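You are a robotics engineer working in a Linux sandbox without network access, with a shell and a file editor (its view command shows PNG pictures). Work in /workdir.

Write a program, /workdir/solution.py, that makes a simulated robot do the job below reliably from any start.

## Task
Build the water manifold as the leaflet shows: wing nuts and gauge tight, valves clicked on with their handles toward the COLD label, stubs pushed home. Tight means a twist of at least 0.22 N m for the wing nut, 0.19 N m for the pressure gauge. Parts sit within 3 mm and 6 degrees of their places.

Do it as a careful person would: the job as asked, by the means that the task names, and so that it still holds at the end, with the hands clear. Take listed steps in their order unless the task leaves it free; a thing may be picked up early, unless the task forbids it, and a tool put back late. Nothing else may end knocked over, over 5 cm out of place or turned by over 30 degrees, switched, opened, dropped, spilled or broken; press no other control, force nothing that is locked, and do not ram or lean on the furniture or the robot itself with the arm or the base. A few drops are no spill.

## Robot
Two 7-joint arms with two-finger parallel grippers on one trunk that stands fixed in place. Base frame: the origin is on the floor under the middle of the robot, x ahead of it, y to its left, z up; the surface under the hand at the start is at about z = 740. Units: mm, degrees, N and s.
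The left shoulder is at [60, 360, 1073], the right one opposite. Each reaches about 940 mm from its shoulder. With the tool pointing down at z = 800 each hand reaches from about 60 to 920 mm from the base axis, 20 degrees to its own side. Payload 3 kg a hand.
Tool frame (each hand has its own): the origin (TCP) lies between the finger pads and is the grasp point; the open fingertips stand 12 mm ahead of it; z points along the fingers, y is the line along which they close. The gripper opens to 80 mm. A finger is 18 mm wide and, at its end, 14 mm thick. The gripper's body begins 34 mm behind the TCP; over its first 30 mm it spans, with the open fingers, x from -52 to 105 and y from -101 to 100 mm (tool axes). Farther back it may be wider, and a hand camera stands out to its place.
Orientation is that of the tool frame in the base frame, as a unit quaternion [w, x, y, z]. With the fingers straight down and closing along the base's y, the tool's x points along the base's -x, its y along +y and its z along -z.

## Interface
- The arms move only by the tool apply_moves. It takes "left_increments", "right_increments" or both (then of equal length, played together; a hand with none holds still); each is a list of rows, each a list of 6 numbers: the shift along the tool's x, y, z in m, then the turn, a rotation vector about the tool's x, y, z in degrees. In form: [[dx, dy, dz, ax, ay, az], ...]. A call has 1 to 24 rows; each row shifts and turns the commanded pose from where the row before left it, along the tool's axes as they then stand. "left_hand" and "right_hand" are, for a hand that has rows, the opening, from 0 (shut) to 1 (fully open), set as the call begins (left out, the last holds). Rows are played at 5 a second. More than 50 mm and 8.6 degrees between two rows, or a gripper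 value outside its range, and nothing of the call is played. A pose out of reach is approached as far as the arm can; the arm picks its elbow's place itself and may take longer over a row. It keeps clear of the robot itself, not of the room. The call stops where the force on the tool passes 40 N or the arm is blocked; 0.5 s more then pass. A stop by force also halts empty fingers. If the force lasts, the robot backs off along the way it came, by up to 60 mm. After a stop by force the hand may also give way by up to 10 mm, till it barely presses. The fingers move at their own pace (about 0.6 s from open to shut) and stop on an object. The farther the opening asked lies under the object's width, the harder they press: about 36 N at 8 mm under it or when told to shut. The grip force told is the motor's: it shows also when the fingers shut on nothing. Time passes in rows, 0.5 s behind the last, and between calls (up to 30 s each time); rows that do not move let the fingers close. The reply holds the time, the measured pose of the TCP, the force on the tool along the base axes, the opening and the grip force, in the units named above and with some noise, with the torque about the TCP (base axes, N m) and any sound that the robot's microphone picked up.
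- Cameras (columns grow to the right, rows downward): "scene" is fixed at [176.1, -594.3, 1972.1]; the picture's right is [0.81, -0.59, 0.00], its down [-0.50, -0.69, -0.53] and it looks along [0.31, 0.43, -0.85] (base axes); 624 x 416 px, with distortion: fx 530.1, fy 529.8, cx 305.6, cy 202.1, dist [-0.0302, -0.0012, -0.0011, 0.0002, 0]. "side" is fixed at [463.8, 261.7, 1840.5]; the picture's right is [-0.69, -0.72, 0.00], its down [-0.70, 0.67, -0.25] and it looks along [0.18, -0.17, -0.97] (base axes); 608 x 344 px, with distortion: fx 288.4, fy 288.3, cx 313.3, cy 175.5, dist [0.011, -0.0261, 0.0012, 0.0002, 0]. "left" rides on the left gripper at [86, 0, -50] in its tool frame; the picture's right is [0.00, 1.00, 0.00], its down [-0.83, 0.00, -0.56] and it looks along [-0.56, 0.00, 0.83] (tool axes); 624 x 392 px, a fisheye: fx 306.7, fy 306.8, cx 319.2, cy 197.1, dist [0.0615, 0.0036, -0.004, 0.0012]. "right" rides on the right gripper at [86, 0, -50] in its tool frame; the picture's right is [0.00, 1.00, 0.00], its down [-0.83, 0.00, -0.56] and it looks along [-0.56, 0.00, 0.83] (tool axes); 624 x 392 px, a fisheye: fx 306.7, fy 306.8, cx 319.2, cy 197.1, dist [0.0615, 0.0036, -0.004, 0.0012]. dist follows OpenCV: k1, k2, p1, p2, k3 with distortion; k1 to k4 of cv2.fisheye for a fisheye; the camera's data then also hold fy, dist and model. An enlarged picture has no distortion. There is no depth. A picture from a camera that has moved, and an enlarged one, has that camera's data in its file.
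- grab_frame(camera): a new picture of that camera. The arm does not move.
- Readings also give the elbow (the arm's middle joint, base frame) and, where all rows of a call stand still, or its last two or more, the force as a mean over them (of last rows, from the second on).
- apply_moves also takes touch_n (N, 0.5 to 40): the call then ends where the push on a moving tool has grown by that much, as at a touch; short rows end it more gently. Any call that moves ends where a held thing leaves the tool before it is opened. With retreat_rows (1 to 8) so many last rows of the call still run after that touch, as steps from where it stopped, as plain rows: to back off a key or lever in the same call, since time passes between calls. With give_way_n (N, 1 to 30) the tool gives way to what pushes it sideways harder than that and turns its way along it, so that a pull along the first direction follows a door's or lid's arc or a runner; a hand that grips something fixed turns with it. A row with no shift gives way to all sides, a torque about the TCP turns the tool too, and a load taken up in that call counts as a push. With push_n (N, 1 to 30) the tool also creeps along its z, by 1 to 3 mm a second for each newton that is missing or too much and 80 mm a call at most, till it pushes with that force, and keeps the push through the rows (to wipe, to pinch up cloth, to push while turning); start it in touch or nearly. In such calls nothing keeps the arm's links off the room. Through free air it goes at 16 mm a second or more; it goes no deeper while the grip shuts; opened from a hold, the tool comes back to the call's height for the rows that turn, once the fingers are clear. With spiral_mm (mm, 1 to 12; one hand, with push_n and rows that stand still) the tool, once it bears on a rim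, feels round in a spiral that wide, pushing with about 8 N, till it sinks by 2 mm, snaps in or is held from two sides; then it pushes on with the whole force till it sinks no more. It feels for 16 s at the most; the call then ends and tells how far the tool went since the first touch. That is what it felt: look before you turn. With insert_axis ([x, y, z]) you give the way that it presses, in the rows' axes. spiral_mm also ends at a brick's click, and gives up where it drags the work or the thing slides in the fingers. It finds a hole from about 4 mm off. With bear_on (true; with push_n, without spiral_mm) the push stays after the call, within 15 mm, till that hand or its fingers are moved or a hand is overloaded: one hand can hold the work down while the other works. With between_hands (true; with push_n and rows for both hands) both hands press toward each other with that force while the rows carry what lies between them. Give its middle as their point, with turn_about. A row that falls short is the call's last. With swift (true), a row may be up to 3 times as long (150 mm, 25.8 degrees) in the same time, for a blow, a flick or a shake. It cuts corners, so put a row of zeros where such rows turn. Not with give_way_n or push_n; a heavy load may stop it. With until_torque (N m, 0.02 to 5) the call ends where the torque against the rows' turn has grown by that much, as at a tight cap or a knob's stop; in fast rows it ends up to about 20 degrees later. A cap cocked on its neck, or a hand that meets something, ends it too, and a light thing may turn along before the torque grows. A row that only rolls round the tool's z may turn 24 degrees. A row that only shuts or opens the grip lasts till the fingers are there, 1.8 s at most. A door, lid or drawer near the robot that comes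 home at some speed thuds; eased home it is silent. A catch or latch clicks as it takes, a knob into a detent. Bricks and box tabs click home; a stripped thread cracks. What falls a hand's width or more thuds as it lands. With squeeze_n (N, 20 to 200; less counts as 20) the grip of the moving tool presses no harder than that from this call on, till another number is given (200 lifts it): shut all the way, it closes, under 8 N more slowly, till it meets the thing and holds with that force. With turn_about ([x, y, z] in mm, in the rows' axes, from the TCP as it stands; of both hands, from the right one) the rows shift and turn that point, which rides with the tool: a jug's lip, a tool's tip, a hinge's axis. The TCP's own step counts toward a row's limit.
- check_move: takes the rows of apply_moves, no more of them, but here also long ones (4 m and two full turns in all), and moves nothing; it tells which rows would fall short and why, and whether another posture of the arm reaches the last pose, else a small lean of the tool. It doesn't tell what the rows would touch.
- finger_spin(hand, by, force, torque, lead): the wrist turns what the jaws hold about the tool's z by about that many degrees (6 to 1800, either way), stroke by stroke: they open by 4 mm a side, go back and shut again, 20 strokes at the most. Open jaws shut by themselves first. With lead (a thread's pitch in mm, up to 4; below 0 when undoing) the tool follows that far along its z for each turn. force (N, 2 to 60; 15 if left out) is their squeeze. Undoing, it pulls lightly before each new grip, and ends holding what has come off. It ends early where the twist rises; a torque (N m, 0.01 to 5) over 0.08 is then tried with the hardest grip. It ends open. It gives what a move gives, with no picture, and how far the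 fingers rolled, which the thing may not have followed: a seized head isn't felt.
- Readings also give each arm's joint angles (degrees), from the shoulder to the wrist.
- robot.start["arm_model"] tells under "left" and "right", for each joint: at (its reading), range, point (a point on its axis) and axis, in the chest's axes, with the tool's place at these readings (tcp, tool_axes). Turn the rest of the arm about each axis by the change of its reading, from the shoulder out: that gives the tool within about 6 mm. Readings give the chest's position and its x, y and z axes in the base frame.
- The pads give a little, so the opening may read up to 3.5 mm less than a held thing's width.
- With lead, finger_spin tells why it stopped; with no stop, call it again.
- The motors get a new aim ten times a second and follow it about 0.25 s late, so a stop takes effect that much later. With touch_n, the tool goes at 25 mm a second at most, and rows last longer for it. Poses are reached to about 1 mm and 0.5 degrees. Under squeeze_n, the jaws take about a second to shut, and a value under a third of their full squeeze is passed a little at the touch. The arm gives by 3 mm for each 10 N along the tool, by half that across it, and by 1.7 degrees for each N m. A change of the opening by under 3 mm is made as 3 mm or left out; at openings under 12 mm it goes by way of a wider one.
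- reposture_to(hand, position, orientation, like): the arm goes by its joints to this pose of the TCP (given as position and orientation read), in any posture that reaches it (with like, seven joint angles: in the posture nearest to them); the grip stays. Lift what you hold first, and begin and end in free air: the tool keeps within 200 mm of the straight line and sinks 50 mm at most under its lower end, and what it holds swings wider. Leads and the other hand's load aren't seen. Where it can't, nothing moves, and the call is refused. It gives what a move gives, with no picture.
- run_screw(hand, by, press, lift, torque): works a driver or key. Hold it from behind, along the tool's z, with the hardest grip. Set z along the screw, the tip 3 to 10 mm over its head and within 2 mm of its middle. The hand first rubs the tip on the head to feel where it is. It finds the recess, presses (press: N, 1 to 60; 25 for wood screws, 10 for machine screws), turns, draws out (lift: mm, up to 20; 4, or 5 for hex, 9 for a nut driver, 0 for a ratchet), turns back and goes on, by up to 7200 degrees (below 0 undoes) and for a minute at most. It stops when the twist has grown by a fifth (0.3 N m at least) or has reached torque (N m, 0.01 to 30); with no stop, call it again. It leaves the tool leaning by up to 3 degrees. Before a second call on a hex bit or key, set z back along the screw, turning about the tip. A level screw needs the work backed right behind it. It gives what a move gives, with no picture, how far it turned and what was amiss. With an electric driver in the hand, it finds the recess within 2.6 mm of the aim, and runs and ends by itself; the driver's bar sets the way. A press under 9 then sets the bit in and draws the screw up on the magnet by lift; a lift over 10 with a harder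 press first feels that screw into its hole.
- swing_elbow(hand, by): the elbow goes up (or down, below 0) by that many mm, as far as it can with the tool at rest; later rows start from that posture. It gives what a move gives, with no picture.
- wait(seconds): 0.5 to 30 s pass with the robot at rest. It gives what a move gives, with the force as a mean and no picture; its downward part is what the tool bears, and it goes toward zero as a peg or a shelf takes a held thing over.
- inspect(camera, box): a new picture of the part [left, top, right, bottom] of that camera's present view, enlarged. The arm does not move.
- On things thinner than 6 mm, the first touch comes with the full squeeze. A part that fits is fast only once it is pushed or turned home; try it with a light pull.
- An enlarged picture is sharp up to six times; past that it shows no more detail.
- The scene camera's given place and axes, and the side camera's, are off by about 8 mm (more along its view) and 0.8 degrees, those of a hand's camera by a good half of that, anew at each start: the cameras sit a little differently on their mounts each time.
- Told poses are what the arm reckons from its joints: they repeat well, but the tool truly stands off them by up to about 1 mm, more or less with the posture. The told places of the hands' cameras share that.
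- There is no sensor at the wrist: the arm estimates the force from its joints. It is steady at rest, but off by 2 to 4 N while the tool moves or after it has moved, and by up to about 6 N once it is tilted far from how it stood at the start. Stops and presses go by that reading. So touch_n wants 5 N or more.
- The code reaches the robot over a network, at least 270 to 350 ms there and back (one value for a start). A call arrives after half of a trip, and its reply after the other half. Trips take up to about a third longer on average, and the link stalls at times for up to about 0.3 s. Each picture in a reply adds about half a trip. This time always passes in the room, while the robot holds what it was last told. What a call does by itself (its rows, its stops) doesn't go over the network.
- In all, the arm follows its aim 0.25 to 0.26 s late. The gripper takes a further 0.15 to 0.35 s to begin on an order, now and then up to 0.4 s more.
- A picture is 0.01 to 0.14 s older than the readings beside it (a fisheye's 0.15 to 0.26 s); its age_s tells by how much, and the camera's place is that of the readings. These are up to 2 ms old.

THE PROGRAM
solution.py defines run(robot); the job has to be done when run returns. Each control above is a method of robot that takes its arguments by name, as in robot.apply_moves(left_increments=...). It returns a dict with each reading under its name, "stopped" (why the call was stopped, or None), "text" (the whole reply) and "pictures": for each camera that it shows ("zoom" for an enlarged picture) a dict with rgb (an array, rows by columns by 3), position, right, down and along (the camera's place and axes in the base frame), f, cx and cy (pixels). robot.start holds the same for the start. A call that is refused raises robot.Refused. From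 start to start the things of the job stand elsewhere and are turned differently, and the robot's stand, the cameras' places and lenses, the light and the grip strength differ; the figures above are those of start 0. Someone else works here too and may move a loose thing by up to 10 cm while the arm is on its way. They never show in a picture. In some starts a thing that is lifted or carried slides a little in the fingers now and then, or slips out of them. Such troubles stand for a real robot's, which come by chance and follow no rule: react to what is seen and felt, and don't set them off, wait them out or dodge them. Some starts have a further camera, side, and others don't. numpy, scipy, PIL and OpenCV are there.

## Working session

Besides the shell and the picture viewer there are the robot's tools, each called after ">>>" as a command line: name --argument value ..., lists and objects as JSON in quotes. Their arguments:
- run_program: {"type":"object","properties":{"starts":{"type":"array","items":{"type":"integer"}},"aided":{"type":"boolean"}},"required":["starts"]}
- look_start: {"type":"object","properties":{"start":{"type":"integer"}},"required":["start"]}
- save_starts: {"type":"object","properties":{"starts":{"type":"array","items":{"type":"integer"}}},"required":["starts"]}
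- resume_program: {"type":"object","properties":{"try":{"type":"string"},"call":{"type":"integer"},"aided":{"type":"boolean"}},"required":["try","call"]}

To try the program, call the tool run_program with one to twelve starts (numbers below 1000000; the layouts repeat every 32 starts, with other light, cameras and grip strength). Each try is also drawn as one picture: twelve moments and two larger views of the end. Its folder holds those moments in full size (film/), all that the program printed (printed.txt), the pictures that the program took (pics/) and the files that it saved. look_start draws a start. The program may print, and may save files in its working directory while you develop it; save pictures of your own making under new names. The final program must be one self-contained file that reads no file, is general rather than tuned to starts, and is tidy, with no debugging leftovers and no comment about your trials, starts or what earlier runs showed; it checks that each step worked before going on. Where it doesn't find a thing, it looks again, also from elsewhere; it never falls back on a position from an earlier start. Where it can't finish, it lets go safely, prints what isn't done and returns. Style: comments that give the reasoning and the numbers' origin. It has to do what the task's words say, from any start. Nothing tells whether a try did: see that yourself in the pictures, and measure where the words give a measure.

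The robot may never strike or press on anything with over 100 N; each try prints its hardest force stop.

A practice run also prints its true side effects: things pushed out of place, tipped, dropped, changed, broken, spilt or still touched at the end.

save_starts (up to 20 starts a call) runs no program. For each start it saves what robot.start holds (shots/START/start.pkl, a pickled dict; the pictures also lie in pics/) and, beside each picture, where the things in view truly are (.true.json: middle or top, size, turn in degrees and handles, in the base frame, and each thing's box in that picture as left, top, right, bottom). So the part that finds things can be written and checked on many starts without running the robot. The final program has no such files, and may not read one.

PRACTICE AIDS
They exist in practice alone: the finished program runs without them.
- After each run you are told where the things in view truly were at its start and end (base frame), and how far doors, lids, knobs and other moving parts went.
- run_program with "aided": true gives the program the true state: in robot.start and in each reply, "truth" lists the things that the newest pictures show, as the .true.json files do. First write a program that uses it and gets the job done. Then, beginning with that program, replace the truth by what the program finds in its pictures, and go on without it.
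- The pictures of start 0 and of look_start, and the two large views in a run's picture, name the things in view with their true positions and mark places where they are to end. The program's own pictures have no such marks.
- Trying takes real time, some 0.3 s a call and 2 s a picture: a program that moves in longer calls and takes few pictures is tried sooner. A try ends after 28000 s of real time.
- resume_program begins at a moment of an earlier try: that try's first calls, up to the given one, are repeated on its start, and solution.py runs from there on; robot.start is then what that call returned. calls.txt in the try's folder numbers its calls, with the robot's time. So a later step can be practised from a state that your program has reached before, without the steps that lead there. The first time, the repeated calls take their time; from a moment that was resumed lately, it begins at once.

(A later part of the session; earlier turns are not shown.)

```bash
cd /workdir; cat src/a_geo.py src/g_kin.py src/h_arm.py
```

```text
import contextlib
import itertools

import cv2
import numpy as np
from scipy.spatial import ConvexHull, cKDTree
from scipy.spatial.transform import Rotation as Rot


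# ---------------------------------------------------------------------------------------------
# Poses: 4 x 4 matrices in mm, singly or in stacks
# ---------------------------------------------------------------------------------------------

def pose(R=np.eye(3), p=(0, 0, 0)):
    R, p = np.asarray(R, float), np.asarray(p, float)
    T = np.zeros(np.broadcast_shapes(R.shape[:-2], p.shape[:-1]) + (4, 4))
    T[..., :3, :3], T[..., :3, 3], T[..., 3, 3] = R, p, 1
    return T


def shift(x=0, y=0, z=0):
    return pose(p=np.stack(np.broadcast_arrays(x, y, z), -1))


def turn(axis, degrees):
    vector = np.multiply.outer(np.radians(degrees), np.eye(3)['xyz'.index(axis)])
    return pose(Rot.from_rotvec(vector).as_matrix())


def inv(T):
    R = np.swapaxes(T[..., :3, :3], -1, -2)
    return pose(R, -(R @ T[..., :3, 3:])[..., 0])


def apply(T, points):
    points = np.asarray(points, float)
    if points.ndim == 1:
        return T[..., :3, :3] @ points + T[..., :3, 3]
    return points @ np.swapaxes(T[..., :3, :3], -1, -2) + T[..., None, :3, 3]


def nudge(T, step):
    """T shifted by step[:3] and turned about its own origin by the rotation vector step[3:]."""
    step = np.asarray(step, float)
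    return pose(Rot.from_rotvec(step[..., 3:]).as_matrix() @ T[..., :3, :3],
                T[..., :3, 3] + step[..., :3])


def offset(A, B):
    """The step with which nudge takes A to B."""
    R = B[..., :3, :3] @ np.swapaxes(A[..., :3, :3], -1, -2)
    return np.concatenate([B[..., :3, 3] - A[..., :3, 3], Rot.from_matrix(R).as_rotvec()], -1)


def dot(a, b):
    return np.einsum('...i,...i', a, b)


def norm(v):
    return np.sqrt(dot(v, v))


def unit(v):
    return v / np.maximum(norm(v), 1e-12)[..., None]


def angle(a, b):
    return np.degrees(np.arccos(np.clip(dot(unit(a), unit(b)), -1, 1)))


def heading(v):
    return np.degrees(np.arctan2(v[..., 1], v[..., 0]))


def wrap(degrees):
    return (degrees + 180) % 360 - 180


def ramp(value, low, high):
    return np.clip((value - low) / (high - low), 0, 1)


UP = np.array([0., 0, 1])
DOWN = turn('y', 180)       # the tool pointing down, its camera toward the robot




# ---------------------------------------------------------------------------------------------
# Reach
# ---------------------------------------------------------------------------------------------

def roll_of(T):
    """The turn about the vertical that, with the least possible lean added, gives a tool's pose."""
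    x, y = T[..., :3, 0], T[..., :3, 1]
    return np.degrees(np.arctan2(-x[..., 1] - y[..., 0], y[..., 1] - x[..., 0]))


def lean_of(T):
    return np.degrees(np.arccos(np.clip(-T[..., 2, 2], -1, 1)))


class Reach:
    """What one arm can reach with its elbow up. The measures are taken from the arm's model: two
    links, whose joints' axes are cranked against them, and a wrist behind and beside the TCP."""
    UPPER, FORE, CRANKS, BEHIND, BESIDE = 326.6, 392.8, np.radians([14.6, 12.1]), 207, 88

    def __init__(self, start, hand):
        model = start['arm_model'][hand]
        self.side = 1 if hand == 'left' else -1
        self.shoulder = start['chest position'] + np.array(model['point'][0]) @ start['chest axes']
        self.lo, self.hi = np.transpose(model['range'])
        self.middle = (self.lo[6] + self.hi[6]) / 2

    def stretch(self, tools, rise=0):
        """The least distance from the shoulder to the wrist, with the tool raised by rise mm."""
        gap, z = tools[..., :3, 3] + rise * UP - self.shoulder, tools[..., :3, 2]
        along = dot(gap, z)
        return np.hypot(np.sqrt(dot(gap, gap) - along ** 2) - self.BESIDE, along - self.BEHIND)

    def spans(self, tools):
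        """Whether the elbow has play both ways at these poses, and where the hand comes from above."""
        low, high = self.stretch(tools), self.stretch(tools, 110)
        return (np.minimum(low, high) > 290) & (low < 712) & (high < 715)

    def middle_roll(self, points):
        """The tool's roll at which the last joint is about in mid-range."""
        return heading(points - self.shoulder) + self.side * self.middle

    def winding(self, tools):
        """How far the tool is rolled from there."""
        return wrap(roll_of(tools) - self.middle_roll(tools[..., :3, 3]))

    def posture(self, tools):
        """The places of elbow and wrist, the wrist's bend and the last joint's angle. The wrist lies
        on that side of the tool from which the forearm comes; a few rounds settle which that is."""
        z = tools[..., :3, 2]
        crosswise = lambda v: v - dot(v, z)[..., None] * z
        root = tools[..., :3, 3] - self.BEHIND * z - self.shoulder
        out = unit(crosswise(root * [1, 1, 0]))
        corner = lambda a, b, d: np.arccos(np.clip((a * a + d * d - b * b) / (2 * a * d), -1, 1))
        for _ in range(5):
            wrist = root - self.BESIDE * out
            d, level = norm(wrist), unit(wrist * [1, 1, 0])
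            toward = lambda slope: np.sin(slope)[..., None] * level + np.cos(slope)[..., None] * UP
            slope = np.arccos(wrist[..., 2] / d)
            forearm = toward(slope + corner(self.FORE, self.UPPER, d) + self.CRANKS[1])
            out = unit(crosswise(forearm) + 0.15 * out)
        elbow = self.UPPER * toward(slope - corner(self.UPPER, self.FORE, d))
        bend = np.degrees(np.arctan2(dot(forearm, out), dot(forearm, z)))
        last = self.side * np.degrees(np.arctan2(-dot(out, tools[..., :3, 1]), -dot(out, tools[..., :3, 0])))
        rough = self.middle + self.side * self.winding(tools)
        return elbow + self.shoulder, wrist + self.shoulder, bend, rough + wrap(last - rough)

    def strain(self, tools, relief):
        """How awkward the tool poses are, endless where they cannot be had. The arm picks its own
        elbow, so the last joint keeps a reserve; with a straight wrist its angle is anyone's guess."""
        costs, near = np.full(tools.shape[:-2], np.inf), self.spans(tools)
        tools = tools[near]
        elbow, wrist, bend, last = self.posture(tools)
        reserve, stretch = np.minimum(last - self.lo[6], self.hi[6] - last), norm(wrist - self.shoulder)
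        links = np.stack([wrist, apply(tools, [0, 0, -150]), (2 * wrist + elbow) / 3, (wrist + 2 * elbow) / 3], 1)
        # The links are up to 65 mm thick from their axes; the trunk stands about the base's axis.
        clear = (relief.above(links, 70) > 75) & (norm(links[..., :2]).min(1) > 230)
        cost = 2 * ramp(reserve, 50, 20) ** 2 + 2 * ramp(bend, 25, 5) ** 2 + 3 * ramp(stretch, 660, 712) ** 2
        costs[near] = np.where(clear & (reserve > 20) & (bend > 5) & (stretch < 712), cost, np.inf)
        return costs


# ---------------------------------------------------------------------------------------------
# One arm, its gripper and its camera
# ---------------------------------------------------------------------------------------------

def finger_corners(opening):
    """Both fingers as boxes in the tool frame: the tip and the thicker root."""
    h = opening / 2
    return [corners * [1, side, 1] for side in (1, -1)
            for corners in (box(9, (h, h + 14), (-5, 12)), box(10.5, (h + 1, h + 26), (-34, -5)))]


def rolls(degrees, stride=22.5, sink=0):
    """Rows that turn the tool about its own z, while it goes on along it by sink mm."""
    n = int(np.ceil(abs(degrees) / stride))
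    return [[0, 0, sink / n / 1000, 0, 0, degrees / n] for _ in range(n)]


class Arm:
    def __init__(self, robot, name):
        self.robot, self.name = robot, name
        self.chain = Chain(robot.start, name)
        self.lens = robot.start['pictures'][name]
        self.mount, self.wood = np.eye(4), None     # its camera's true place, and how it sees the bench
        self.park = shift(420, 560 * self.chain.side, 1050) @ DOWN
        self.load = self.hold = None                # the thing it holds, and the tool's pose in that thing
        self.clicked = False
        self.read(robot.start)
        self.aim = self.T                           # the commanded pose, from which rows start

    def read(self, reply):
        own = lambda key: np.array(reply[f'{self.name}_{key}'], float)
        self.T = pose(Rot.from_quat(np.roll(own('orientation'), -1)).as_matrix(), own('position'))
        self.opening, self.force, self.twist = own('opening'), own('wrist_force')[2], own('ft_torque')[2]
        self.stopped = reply['stopped'] or 'out of reach' in reply['text']
        self.clicked |= any(sound in reply['text'] for sound in ('click', 'snap'))

    def rows(self, path, stride=45, start=None):
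        """Rows through the poses of path; a pose given twice makes a pause."""
        rows, T = [], self.aim if start is None else start
        for goal in path:
            step = offset(T, goal)
            n = int(np.ceil(max(norm(step[:3]) / stride, np.degrees(norm(step[3:])) / 8.4, 1)))
            poses = nudge(T, np.arange(n + 1)[:, None] / n * step)
            local = offset(np.eye(4), inv(poses[:-1]) @ poses[1:])
            rows += np.c_[local[:, :3] / 1000, np.degrees(local[:, 3:])].tolist()
            T = goal
        return rows

    def play(self, rows, opening=None, **options):
        """Plays the rows; False if they were cut short."""
        if opening is not None:
            options[f'{self.name}_hand'] = float(np.clip(opening / 80, 0, 1))
        for i in range(0, len(rows), 24):
            self.read(self.robot.apply_moves(**{f'{self.name}_increments': rows[i:i + 24]}, **options))
            for row in np.array(rows[i:i + 24]):
                self.aim = self.aim @ nudge(np.eye(4), np.r_[1000 * row[:3], np.radians(row[3:])])
            if self.stopped or 'push_n' in options:
                self.aim = self.T
            if self.stopped:
                return False
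        return True

    def move(self, *path, stride=45, **options):
        return self.play(self.rows(path, stride), **options)

    def rest(self, rows=1, **options):
        return self.play([[0.0] * 6] * rows, **options)

    def descend(self, goal, gentle, touch=8, **options):
        """Lines up over goal and comes straight down to it, unless it touches something. The last
        gentle mm go at 10 mm/s, so that the late stop adds only a few newtons."""
        height = self.aim[2, 3] - goal[2, 3]
        over, near = shift(z=height) @ goal, shift(z=min(height, gentle)) @ goal
        rows = self.rows([self.aim] * ('opening' in options) + [over, near]) + self.rows([goal], 2, near)
        return self.play(rows, touch_n=touch, **options)

    def way(self, A, B):
        """The cost of travel between poses, about a third of the seconds that it takes."""
        roll = np.abs(self.chain.winding(B) - self.chain.winding(A))
        return norm(B[..., :3, 3] - A[..., :3, 3]) / 700 + roll / 130

    def line(self, A, B):
        """Poses from A to B. Roll and lean change evenly as seen from the shoulder, so that the
        joints stay between their values at the ends; the line bends only to keep off the shoulder."""
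        ends = np.array([A, B])
        facing = lambda points: turn('z', self.chain.middle_roll(points))
        outward = lambda points: (points - self.chain.point[0]) * [1, 1, 0]
        own = inv(facing(ends[:, :3, 3])) @ ends
        values = np.c_[ends[:, :3, 3], offset(turn('z', roll_of(own)) @ DOWN, own)[:, 3:], roll_of(own)]
        nearest = min(480, *norm(outward(ends[:, :3, 3])))
        for n in range(1, 80):
            p, lean, roll = np.split(np.linspace(*values, n + 1), [3, 6], 1)
            p = p + unit(outward(p)) * np.maximum(nearest - norm(outward(p)), 0)[:, None]
            poses = pose(p=p) @ facing(p) @ nudge(turn('z', roll[:, 0]) @ DOWN, np.c_[0 * p, lean])
            steps = offset(poses[:-1], poses[1:])
            if norm(steps[:, :3]).max() < 38 and np.degrees(norm(steps[:, 3:])).max() < 8.3:
                break
        return poses

    def picture(self, point=None, radius=1000):
        """An enlarged picture of a ball in the room, or else of all that the camera sees."""
        size = np.array(self.lens['rgb'].shape[1::-1])
        local = UP if point is None else apply(inv(self.T @ CAMERA), point)
        # In a fisheye, pixels go with angles. Below 52 px the enlargement shows nothing more.
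        middle = unit(local[:2]) * np.radians(angle(local, UP)) * self.lens['f']
        half = np.clip(np.arctan(radius / norm(local)) * self.lens['f'], 52, size[1] / 2 - 2)
        middle = np.clip(middle + [self.lens['cx'], self.lens['cy']], half, size - half)
        frame = np.r_[middle - half, middle + half].astype(int).tolist()
        view = View(self.robot.inspect(camera=self.name, box=frame)['pictures']['zoom'], self)
        # The pose that comes with a picture is steadier than the readings.
        self.aim = view.tool
        return view
```

```bash
cd /workdir; cat src/b_shape.py src/c_parts.py src/e_things.py
```

```text
# ---------------------------------------------------------------------------------------------
# Shapes: every thing is a set of convex pieces, each in one colour
# ---------------------------------------------------------------------------------------------

WOOD, BRASS, RED, BLUE, BLACK, GREY, SEAM, UNSURE = range(8)


def box(x, y, z):
    """Corners of a box; a single number stands for a half width."""
    return np.array(list(itertools.product(*[(-s, s) if np.isscalar(s) else s for s in (x, y, z)])),
                    float)


def lathe(*profile, sides=32):
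    """Corners of a round or many-sided piece about z, from (radius, height) pairs."""
    a = np.arange(sides) * 2 * np.pi / sides
    return np.vstack([np.c_[r * np.cos(a), r * np.sin(a), np.full(sides, z)] for r, z in profile])


def prism(axis, span, *outline):
    """Corners of an outline drawn out along one axis."""
    return np.vstack([np.insert(np.array(outline, float), 'xyz'.index(axis), s, 1) for s in span])


class Shape:
    """Points along the edges and on the skin of a set of (corners, colour) pieces."""

    def __init__(self, pieces, spacing):
        self.pieces = pieces
        self.hulls = [ConvexHull(corners) for corners, _ in pieces]
        planes = [np.unique(hull.equations.round(6), axis=0) for hull in self.hulls]
        self.first = np.cumsum([0] + [len(p) for p in planes[:-1]])
        self.planes = np.vstack(planes)
        self.corners = np.vstack([corners for corners, _ in pieces])
        self.middle = (self.corners.min(0) + self.corners.max(0)) / 2
        self.radius = norm(self.corners - self.middle).max()
        self.spacing = spacing
        edges, skin = [], []
        for hull, (_, colour) in zip(self.hulls, pieces):
            edges += self._edges(hull, colour)
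            skin += self._skin(hull, colour)
        edges, skin = np.vstack(edges), np.vstack(skin)
        edges = edges[self.distance(edges[:, :3]) > -0.15]
        skin = skin[self.distance(skin[:, :3] + 0.05 * skin[:, 3:6]) > 0]
        self.edge, self.tangent, self.side_a, self.side_b, rest = np.split(edges, [3, 6, 9, 12], 1)
        self.length, self.edge_colour = rest[:, 0], rest[:, 1].astype(int)
        self.sharp = angle(self.side_a, self.side_b) > 25
        skin = skin[np.random.default_rng(0).permutation(len(skin))]
        self.skin, self.normal, self.colour = skin[:, :3], skin[:, 3:6], skin[:, 6].astype(int)

    def _edges(self, hull, colour):
        rows, normals = [], hull.equations[:, :3]
        for i, neighbours in enumerate(hull.neighbors):
            for k, j in enumerate(neighbours):
                if j > i and normals[i] @ normals[j] < 0.9999:
                    a, b = hull.points[np.delete(hull.simplices[i], k)]
                    n = int(np.ceil(norm(b - a) / self.spacing))
                    rest = np.r_[unit(b - a), normals[i], normals[j], norm(b - a) / n, colour]
                    along = (np.arange(n)[:, None] + 0.5) / n
                    rows.append(np.c_[a + along * (b - a), np.tile(rest, (n, 1))])
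        return rows

    def _skin(self, hull, colour):
        rng = np.random.default_rng(0)
        a, b, c = hull.points[hull.simplices].transpose(1, 0, 2)
        area = np.cumsum(norm(np.cross(b - a, c - a))) / 2
        marks = np.arange(0.5, max(1, area[-1] / self.spacing ** 2)) * self.spacing ** 2
        face = np.minimum(np.searchsorted(area, marks), len(area) - 1)
        w = rng.dirichlet([1, 1, 1], len(face))
        points = w[:, :1] * a[face] + w[:, 1:2] * b[face] + w[:, 2:] * c[face]
        return [np.c_[points, hull.equations[face, :3], np.full(len(face), colour)]]

    def distance(self, points):
        """Roughly how far points lie outside the shape; below 0 inside."""
        heights = points @ self.planes[:, :3].T + self.planes[:, 3]
        return np.maximum.reduceat(heights, self.first, 1).min(1)

    def hides(self, points, eye, swell=-0.2):
        """Which lines from the points to the eye pass through a piece."""
        heights = points @ self.planes[:, :3].T + self.planes[:, 3] - swell
        rates = (eye - points) @ self.planes[:, :3].T
        crossing = -heights / np.where(np.abs(rates) < 1e-9, 1e-9, rates)
        enter = np.maximum.reduceat(np.where(rates < 0, crossing, 0), self.first, 1)
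        leave = np.minimum.reduceat(np.where(rates >= 0, crossing, 1), self.first, 1)
        return (np.maximum(enter, 0) < np.minimum(leave, 1)).any(1)

    def outline(self, eye):
        """The edge points that face an eye, and which of them lie on a piece's rim."""
        a = ((eye - self.edge) * self.side_a).sum(1) > 0
        b = ((eye - self.edge) * self.side_b).sum(1) > 0
        facing = np.flatnonzero((a != b) | (a & b & self.sharp))
        return facing, (a != b)[facing]
# ---------------------------------------------------------------------------------------------
# The parts, as measured in close pictures (mm). Each stands upright on z = 0 of its own frame.
# ---------------------------------------------------------------------------------------------

# On the board, x points to the inlets and y to the HOT label.
LANE, STUD, CRADLE_FLOOR, STUD_TOP = 42, 122, 24, 71
BAR, PORT_TOP = 28, 42                  # a manifold's square body and the top of its ports
PORTS = {BLUE: (-75, -25, 25), RED: (-50, 50)}
GAUGE_PORT = 79


def mouth(radius, z, outward):
    """The rim of a hole, as a wafer that only lends its edge to the fit."""
    return lathe((radius, z), (radius, z + 0.25 * outward)), UNSURE


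def board_shape():
    pieces = [(box(170, 85, (0, 18)), WOOD),
              (box(24.7, (-81, -67.3), (18, 18.3)), BLUE), (box(24.7, (67.3, 81), (18, 18.3)), RED)]
    wall = prism('x', (102, 138), (14.6, 24), (14.6, 32), (17.5, 36), (21, 36), (21, 24))
    stop = prism('y', (-14, 14), (140.3, 24), (140.3, 25.7), (143, 29), (147, 29), (147, 24))
    for end in ([1, 1, 1], [-1, 1, 1]):
        pieces.append((box((102, 147), 70, (18, CRADLE_FLOOR)) * end, BLACK))
        pieces.append(((lathe((4, 24), (4, 70), (3, STUD_TOP)) + [STUD, 0, 0]) * end, UNSURE))
        pieces += [((corners + [0, y, 0]) * end, BLACK)
                   for y in (LANE, -LANE) for corners in (wall, wall * [1, -1, 1], stop)]
    return Shape(pieces, 5)


def manifold_shape(colour):
    """The inlet is at the +x end."""
    section = [(y * a, 14 + z * b) for a, b in ((14, 12.7), (12.7, 14)) for y in (1, -1) for z in (1, -1)]
    lengthwise = shift(z=14) @ turn('y', 90)
    port = lambda x, r: (lathe((r, 27), (r, PORT_TOP - 1.4), (r - 1.4, PORT_TOP)) + [x, 0, 0], BRASS)
    return Shape([(box((98.7, 140), 14.1, (0, BAR)), colour), (box((-140, -94.7), 14.1, (0, BAR)), colour),
                  (prism('x', (-94.7, 98.7), *section), GREY), (box((-94.7, 98.7), 14.1, (9, 19)), colour),
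                  (apply(lengthwise, lathe((9.5, 140), (9.5, 149.5), sides=6)), BRASS),
                  (apply(lengthwise, lathe((7.5, 149.5), (7.5, 163), (6.5, 164))), BRASS)]
                 + [port(x, 6.2) for x in PORTS[colour]] + [port(GAUGE_PORT, 6)] * (colour == BLUE), 3.5)


def strap_shape():
    """Its length lies along y; the legs are bevelled to slip over the manifolds."""
    leg = prism('x', (-12, 12), (56.7, 11), (61, 11), (61, 0), (60, 0), (56.7, 4))
    return Shape([(box(12, 61, (11, 16)), GREY), (leg, GREY), (leg * [1, -1, 1], GREY),
                  mouth(4.8, 16, 1)], 2.5)


def stub_shape(colour):
    return Shape([(lathe((6.5, 0), (7.8, 1.5), (7.8, 88.5), (6.5, 90)), colour),
                  mouth(5.5, 90, 1), mouth(5.5, 0, -1)], 2.5)


def valve_shape(colour):
    """The narrow bore is below, the wide one above, and the handle on the -y side."""
    stem = apply(shift(z=26) @ turn('x', 90), lathe((3.3, 10), (3.3, 18), sides=16))
    belly = lathe((11.5, 15), (12.4, 20), (12.7, 26), (12.4, 31), (12, 36))
    return Shape([(lathe((11.5, 0), (11.5, 15)), BRASS), (belly, BRASS), (lathe((12, 36), (12, 56)), BRASS),
                  (stem, BRASS), (box(3.8, (-23.8, -18), (12.7, 39.3)), colour),
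                  mouth(6.5, 0, -1), mouth(8.2, 56, 1)], 2)


def nut_shape():
    wing = prism('y', (-2, 2), (7.5, 2), (12, 2), (21.8, 12.5), (21.8, 22), (13, 22), (7.5, 11))
    return Shape([(lathe((8.9, 0), (8.9, 11)), GREY), (wing, GREY), (wing * [-1, 1, 1], GREY),
                  mouth(4.3, 11, 1), mouth(4.8, 0, -1)], 1.5)


def gauge_shape():
    return Shape([(lathe((10.5, 0), (10.5, 13)), BRASS), (lathe((10, 13), (10, 30)), BRASS),
                  (lathe((22, 30), (25, 33), (25, 51), (24, 52)), BLACK),
                  (lathe((23.4, 52), (23.4, 52.3)), GREY), mouth(7, 0, -1)], 2.5)


def peg_board_shape(x, y, *pegs):
    return Shape([(box(x, y, (0, 9.7)), WOOD)]
                 + [(lathe((5, 9.7), (5, 20), sides=16) + [*at, 0], WOOD) for at in pegs], 3)


def rack_shape():
    return Shape([(box(112, 25, (0, 33)), WOOD)], 4)


def leaflet_shape():
    """A tent card whose face leans back by 20 degrees."""
    return Shape([(prism('y', (-214, 214), (-100, 0), (12, 310), (-94, 0)), GREY),
                  (prism('y', (-214, 214), (-94, 0), (12, 310), (96, 0)), UNSURE)], 10)


# ---------------------------------------------------------------------------------------------
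# Kinds of things: how they can lie, and where the fingers can pinch them
# ---------------------------------------------------------------------------------------------

TABLE = 740
ROUND = range(0, 360, 15)


class Pinch:
    """A point between two faces that lie width apart along the y of frame. A round one can be
    pinched from any side about the frame's z. The cost says how little it is liked."""

    def __init__(self, frame, width, cost=0, sides=(0, 180)):
        self.frame, self.width, self.cost, self.sides = frame, width, cost, sides


class Kind:
    """rests: how it lies on a level top; leans: how else it is found, propped on something;
    lifts: how far above the bench. twins: the turns about its z after which it looks the same;
    doubles: the moves after which it nearly does."""

    def __init__(self, name, shape, count=1, rests=(np.eye(4),), pinches=(), leans=(), lifts=(0,),
                 twins=(0,), doubles=()):
        self.name, self.shape, self.count, self.pinches, self.lifts = name, shape, count, pinches, lifts
        self.twins, self.doubles = turn('z', twins), doubles
        self.round = twins is ROUND
        self.rests, self.leans = ([self.grounded(R @ shift(*-shape.middle), 0) for R in turns]
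                                  for turns in (rests, leans))

    def grounded(self, T, level):
        return shift(z=level - apply(T, self.shape.corners)[..., 2].min(-1)) @ T


def manifold_kind(name, colour):
    bar = [Pinch(shift(x, 0, 14) @ turn('x', roll), BAR, abs(x) / 40)
           for x in (0, -25, 25, -50, 50) for roll in (0, 90)]
    ports = [Pinch(shift(x, 0, 35) @ turn('z', 90), 12.4, 2 + abs(x) / 40) for x in PORTS[colour]]
    return Kind(name, manifold_shape(colour), 1, turn('x', [0, 90, -90]), bar + ports,
                doubles=[turn('z', 180)])


def valve_kind(name, colour):
    # Lying, it rolls till the handle touches, 107 degrees from the top, unless something stops it.
    lying = lambda roll, pitch=2: turn('y', pitch) @ turn('x', roll) @ turn('y', 90) @ turn('z', -90)
    body = [Pinch(shift(z=z), 24, cost, ROUND)
            for z, cost in ((3, 1), (8, 1), (28, 0.5), (48, 0), (52, 0.3), (55, 0.7))]
    ends = Pinch(shift(z=28) @ turn('x', 90), 56, 1.5)
    leans = [lying(roll) for roll in (165, 70, 10)] + [lying(roll, pitch) for roll in (120, 80) for pitch in (14, -14)]
    return Kind(name, valve_shape(colour), len(PORTS[colour]), [np.eye(4), lying(107), lying(-107)],
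                body + [ends], leans, (0, 10), doubles=[shift(z=56) @ turn('y', 180)])


def stub_kind(name, colour):
    return Kind(name, stub_shape(colour), len(PORTS[colour]), turn('y', [0, 90]),
                [Pinch(shift(z=z), 15.6, cost, ROUND) for z, cost in ((8, 0), (45, 1), (82, 0))],
                lifts=(0, 8), twins=ROUND)


BOARD = Kind('board', board_shape())
MANIFOLD = {BLUE: manifold_kind('cold manifold', BLUE), RED: manifold_kind('hot manifold', RED)}
VALVE = {BLUE: valve_kind('blue valve', BLUE), RED: valve_kind('red valve', RED)}
STUB = {BLUE: stub_kind('blue stub', BLUE), RED: stub_kind('red stub', RED)}
STRAP = Kind('strap', strap_shape(), 2, turn('y', [0, 90, 180]),
             [Pinch(shift(0, y, 13.5) @ turn('z', 90), 24, abs(y) / 40) for y in (0, -20, 20, -40, 40)],
             twins=(0, 180))
NUT = Kind('wing nut', nut_shape(), 2, turn('x', [0, 90, 180]),
           [Pinch(shift(z=8), 17.8), Pinch(shift(z=17) @ turn('z', 90), 43.6, 0.5),
            Pinch(shift(z=5.5) @ turn('x', 90), 11, 2)], twins=(0, 180))
GAUGE = Kind('gauge', gauge_shape(), 1, turn('y', [0, 180, 66, 90]),
             [Pinch(shift(z=43), 50, 0, ROUND), Pinch(shift(z=7), 21, 1, ROUND),
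              Pinch(shift(z=18), 20, 1, ROUND)], turn('y', [155, 20]), (0, 10), ROUND)
LEAFLET = Kind('leaflet', leaflet_shape())
RACK = Kind('rack', rack_shape())
PEG_BOARD = Kind('peg board', peg_board_shape(110, 50, (-80, 26), (0, 26), (80, 26), (-40, -26), (40, -26)))
STAND = Kind('gauge stand', peg_board_shape(30, 30, (0, 0)), twins=(0, 90, 180, 270))

# How far a thing may be from where it is believed to be: mm along, and radians about, the base axes.
LOOSE = np.array([10, 10, 6, 0.4, 0.4, 0.4])
FLAT = np.array([10, 10, 0.3, 0.002, 0.002, 0.3])


class Thing:
    def __init__(self, kind, T, give=LOOSE):
        self.kind, self.shape, self.T, self.give = kind, kind.shape, T, give
        self.riders = []        # the things fitted to it, which move with it

    @property
    def middle(self):
        return apply(self.T, self.shape.middle)

    def put(self, T):
        move = T @ inv(self.T)
        for rider in self.riders:
            rider.T = move @ rider.T
        self.T = T

    def budge(self, step):
        self.put(nudge(self.T @ shift(*self.shape.middle), step) @ shift(*-self.shape.middle))

    def copy(self, T, give):
        twin = Thing(self.kind, self.T, give)
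        twin.riders = [Thing(rider.kind, rider.T) for rider in self.riders]
        twin.put(T)
        return twin
```

```bash
cd /workdir; cat src/i_plan.py
```

```text
# ---------------------------------------------------------------------------------------------
# Room to move. The hand comes to everything from straight above, so a map of heights is enough.
# ---------------------------------------------------------------------------------------------

def lattice(corners, spacing):
    """Points on the faces of a box."""
    low, high = corners.min(0), corners.max(0)
    axes = [np.linspace(a, b, int(np.ceil((b - a) / spacing)) + 1) for a, b in zip(low, high)]
    points = np.array(list(itertools.product(*axes)))
    return points[((points == low) | (points == high)).any(1)]


def finger_points(opening):
    return np.vstack([lattice(corners, 5 if corners[:, 2].max() > 0 else 10)
                      for corners in finger_corners(opening)])


# The gripper's body, its plug, its camera with the stalk, and the last link, as the pictures show them.
BODY = np.vstack([lattice(box(20, 102, (-64, -34)), 20), lattice(box(31, 102, (-100, -64)), 36),
                  lattice(box((-52, -30), 16, (-83, -48)), 20), lattice(box((80, 106), 14, (-78, -49)), 15),
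                  lattice(box((30, 80), 10, (-100, -70)), 25), lathe((46, -112), (46, -150), sides=12)])


class Relief:
    """The height of things over the bench on a 2 mm grid."""
    STEP, LOW, SIZE = 2, np.array([150, -850]), np.array([600, 850])

    def __init__(self, things, under=None):
        heights = np.full(self.SIZE, TABLE, np.float32) if under is None else under.grown[0].copy()
        for thing in things:
            for hull in thing.shape.hulls:
                self._raise(heights, hull, thing.T)
        self.grown = {0: heights}

    def _raise(self, heights, hull, T):
        corners = apply(T, hull.points)
        (i, j), (k, m) = self.cells(corners.min(0)), self.cells(corners.max(0)) + 1
        x, y = np.meshgrid(np.arange(i, k), np.arange(j, m), indexing='ij')
        planes = np.unique(hull.equations.round(4), axis=0) @ inv(T)
        # Along each vertical, the piece lies under all its upper faces and over all its lower ones.
        room = -(np.stack([x, y], -1) * self.STEP + self.LOW) @ planes[:, :2].T - planes[:, 3] + 0.3
        bound = room / np.where(np.abs(planes[:, 2]) < 1e-4, 1e-4, planes[:, 2])
        upper = planes[:, 2] > -1e-4
        top, bottom = bound[..., upper].min(-1), bound[..., ~upper].max(-1)
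        heights[i:k, j:m] = np.maximum(heights[i:k, j:m], np.where(top >= bottom, top, 0))

    def cells(self, points):
        return np.clip((points[..., :2] - self.LOW) / self.STEP, 0, self.SIZE - 1).round().astype(int)

    def height(self, points, margin):
        """The greatest height within margin mm of the points."""
        if margin not in self.grown:
            shape = cv2.MORPH_ELLIPSE if margin < 20 else cv2.MORPH_RECT
            disc = cv2.getStructuringElement(shape, (2 * margin // self.STEP + 1,) * 2)
            self.grown[margin] = cv2.dilate(self.grown[0], disc)
        cells = self.cells(points)
        return self.grown[margin][cells[..., 0], cells[..., 1]]

    def above(self, points, margin):
        """By how much the lowest of each set of points clears it."""
        return (points[..., 2] - self.height(points, margin)).min(-1)


# ---------------------------------------------------------------------------------------------
# Choosing how to hold a thing, and where to take it
# ---------------------------------------------------------------------------------------------

PLAY = 10       # the fingers open this much wider than what they take


class Holds:
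    """Ways to hold one thing: the tool's poses in the thing's frame, the widths and the costs."""

    def __init__(self, tools, widths, costs):
        self.tools, self.widths, self.costs = tools, widths, costs

    def __getitem__(self, index):
        return Holds(self.tools[index], self.widths[index], self.costs[index])

    def __len__(self):
        return len(self.costs)

    def charged(self, costs):
        """With these costs added, the cheapest first, and without the impossible ones."""
        costs = self.costs + costs
        order = np.argsort(costs, kind='stable')[:np.isfinite(costs).sum()]
        return Holds(self.tools, self.widths, costs)[order]


def finger_room(tools, widths, relief, margin=2):
    room = np.zeros(len(tools))
    for width in set(widths):
        room[widths == width] = relief.above(apply(tools[widths == width], finger_points(width + PLAY)), margin)
    return room


def crowding(tools, widths, relief):
    """The cost of poses for the lack of room about them; endless where the hand would touch."""
    fingers, body = finger_room(tools, widths, relief), relief.above(apply(tools, BODY), 12)
    return np.where((fingers > 0.9) & (body > 6), ramp(body, 25, 6), np.inf)


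def holds_on(thing, relief, around):
    """The holds that a thing offers where it lies. The relief has the thing in it, around has not."""
    tools, widths, costs = [], [], []
    for pinch in thing.kind.pinches:
        frame = thing.T @ pinch.frame
        if pinch.sides is ROUND and abs(frame[2, 2]) < 0.97:
            frame = frame @ turn('z', heading(frame[2, :3]))        # so that one way to close is level
        frames = frame @ turn('z', pinch.sides)
        poses = (frames[np.abs(frames[:, 2, 1]) < 0.5, None] @ turn('y', range(0, 360, 5))).reshape(-1, 4, 4)
        poses = poses[lean_of(poses) < 58]
        tools.append(poses)
        widths += [pinch.width] * len(poses)
        costs += [pinch.cost] * len(poses)
    tools, widths = np.vstack(tools), np.array(widths)
    # To clear what lies below, the hand may stay higher as long as the pads still cover the pinch.
    lift = np.maximum(2 - finger_room(tools, widths, relief), 0)
    covered = (lift * np.abs(tools[:, 2, 0]) < 6.5) & (lift * -tools[:, 2, 2] < 9)
    tools, widths, costs = (shift(z=lift) @ tools)[covered], widths[covered], (costs + lift / 6)[covered]
    near_others = finger_room(tools, widths, around, 6) < 0
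    return Holds(inv(thing.T) @ tools, widths, costs).charged(
        crowding(tools, widths, relief) + near_others + (lean_of(tools) / 40) ** 2 + 8 * np.abs(tools[:, 2, 1]))


class Move:
    """One arm takes a thing with one hold to the pose end, in its seat or else on the bench."""

    def __init__(self, arm, thing, hold, width, end, seat, cost):
        self.arm, self.thing, self.hold, self.width = arm, thing, hold, width
        self.end, self.seat, self.cost = end, seat, cost


class Planner:
    """Plans for one thing, with all else staying as it is."""

    def __init__(self, scene, arms, thing, seat=None):
        self.scene, self.arms, self.thing, self.seat = scene, arms, thing, seat
        self.around = Relief(scene.without(thing))
        self.goal = scene.board.T @ seat.place if seat else thing.T

    def plan(self, stops):
        """The first move of a way into the seat on which the thing is set down so many times."""
        return self._first_move(self.thing, stops)

    def aside(self, hold, width):
        """A pose on the bench for the thing as it is held."""
        holds = Holds(hold[None], np.array([width]), np.zeros(1))
        moves = (move for rest in self.thing.kind.rests for move in self.onto_bench(self.thing, holds, rest))
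        return next((move.end for move in moves), None)

    def _first_move(self, thing, stops):
        holds = holds_on(thing, Relief([thing], self.around), self.around)
        if not stops:
            return next(self.into_seat(thing, holds), None)
        for rest in thing.kind.rests:
            for move in itertools.islice(self.onto_bench(thing, holds, rest), 5):
                sequel = self._first_move(Thing(thing.kind, move.end), stops - 1)
                if sequel:
                    move.cost += sequel.cost
                    return move

    def into_seat(self, thing, holds):
        tools = self.goal @ holds.tools
        holds = holds.charged(np.where(lean_of(tools) < self.seat.lean, (lean_of(tools) / 30) ** 2, np.inf))
        # A push may make the pads slip, so the fingers want some room below.
        low = shift(z=-self.seat.slip) @ self.goal
        holds = holds.charged(crowding(low @ holds.tools, holds.widths, Relief([Thing(thing.kind, self.goal)])))
        ends = self.goal @ turn('z', self.seat.turns)

        def cost(ends, tools, widths):
            # The camera has to see the place where the part goes in.
            mouth = apply(self.goal, [0, 0, self.seat.depth + 4])
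            eyes = apply(shift(z=self.seat.depth + 10) @ tools, CAMERA[:3, 3])
            sight = mouth + np.linspace(0.25, 1, 20)[:, None] * (eyes[:, None] - mouth)
            return (crowding(shift(z=-self.seat.slip) @ tools, widths, self.around)
                    + (finger_room(tools, widths, self.around, 6) < 0) + 2 * (self.around.above(sight, 6) < 0))
        return self.moves(thing, holds, ends, cost, self.seat)

    def onto_bench(self, thing, holds, rest):
        rest = shift(z=TABLE) @ rest
        tools = rest @ holds.tools
        holds = holds.charged(np.where(lean_of(tools) < 58, (lean_of(tools) / 40) ** 2, np.inf))
        holds = holds.charged(crowding(rest @ holds.tools, holds.widths, Relief([Thing(thing.kind, rest)])))
        ends = (self.spots(thing)[:, None] @ turn('z', range(0, 360, 20)) @ rest).reshape(-1, 4, 4)
        ends = ends[self.around.height(apply(ends, thing.shape.skin[:80]), 30).max(1) <= TABLE]

        def cost(ends, tools, widths):
            travel = norm(ends[:, :2, 3] - self.goal[:2, 3]) + 0.7 * norm(ends[:, :2, 3] - thing.middle[:2])
            # The fingers keep well clear, as it is not known yet how they will come the next time.
            return (crowding(tools, widths, self.around) + travel / 400
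                    + (self.around.height(ends[:, :3, 3], 60) > TABLE))
        return self.moves(thing, holds, ends, cost, None)

    def spots(self, thing):
        """Bare places on the bench that lie on the way, well apart from each other."""
        points = np.array(list(itertools.product(range(380, 800, 15), range(-600, 601, 15), [0])), float)
        points = points[self.scene.bench(*points.T[:2], 80) & (self.around.height(points, 50) <= TABLE)]
        way = norm((points - self.goal[:3, 3])[:, :2]) + 0.7 * norm((points - thing.middle)[:, :2])
        spots = []
        while len(spots) < 10 and np.isfinite(way).any():
            spots.append(points[way.argmin()])
            way[norm(points - spots[-1]) < 70] = np.inf
        return pose(p=np.reshape(spots, (-1, 3)))

    def moves(self, thing, holds, ends, cost_at, seat):
        """Moves to any of the ends, the best first. Reach is slow to work out, so that is done
        in batches and only as far as needed."""
        options = []
        for arm in self.arms:
            picks = thing.T @ holds.tools
            own = holds.charged(np.where(arm.chain.spans(picks), 0, np.inf))[:300]
            if len(own) and len(ends):
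                picks = thing.T @ own.tools
                own = own.charged(arm.chain.strain(picks, self.around) + arm.way(arm.aim, picks))
                own = own[:max(12, 2000 // len(ends))]
                k, e = (index.ravel() for index in np.indices((len(own), len(ends))))
                tools = ends[e] @ own.tools[k]
                costs = own.costs[k] + arm.way(thing.T @ own.tools[k], tools)
                costs[~arm.chain.spans(tools)] = np.inf
                order = np.argsort(costs)[:np.isfinite(costs).sum()]
                k, e, tools = k[order], e[order], tools[order]
                costs = costs[order] + cost_at(ends[e], tools, own.widths[k])
                order = np.argsort(costs)[:min(300, np.isfinite(costs).sum())]
                if len(order):
                    costs = costs[order] + arm.chain.strain(tools[order], self.around)
                    options += [Move(arm, thing, own.tools[k[i]], own.widths[k[i]], ends[e[i]], seat, cost)
                                for i, cost in zip(order, costs) if np.isfinite(cost)]
        options.sort(key=lambda move: move.cost)
        while options:
            best = options[0]
            yield best
            options = [move for move in options if norm(offset(move.end, best.end) / np.repeat([150, 1], 3)) > 1]
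```

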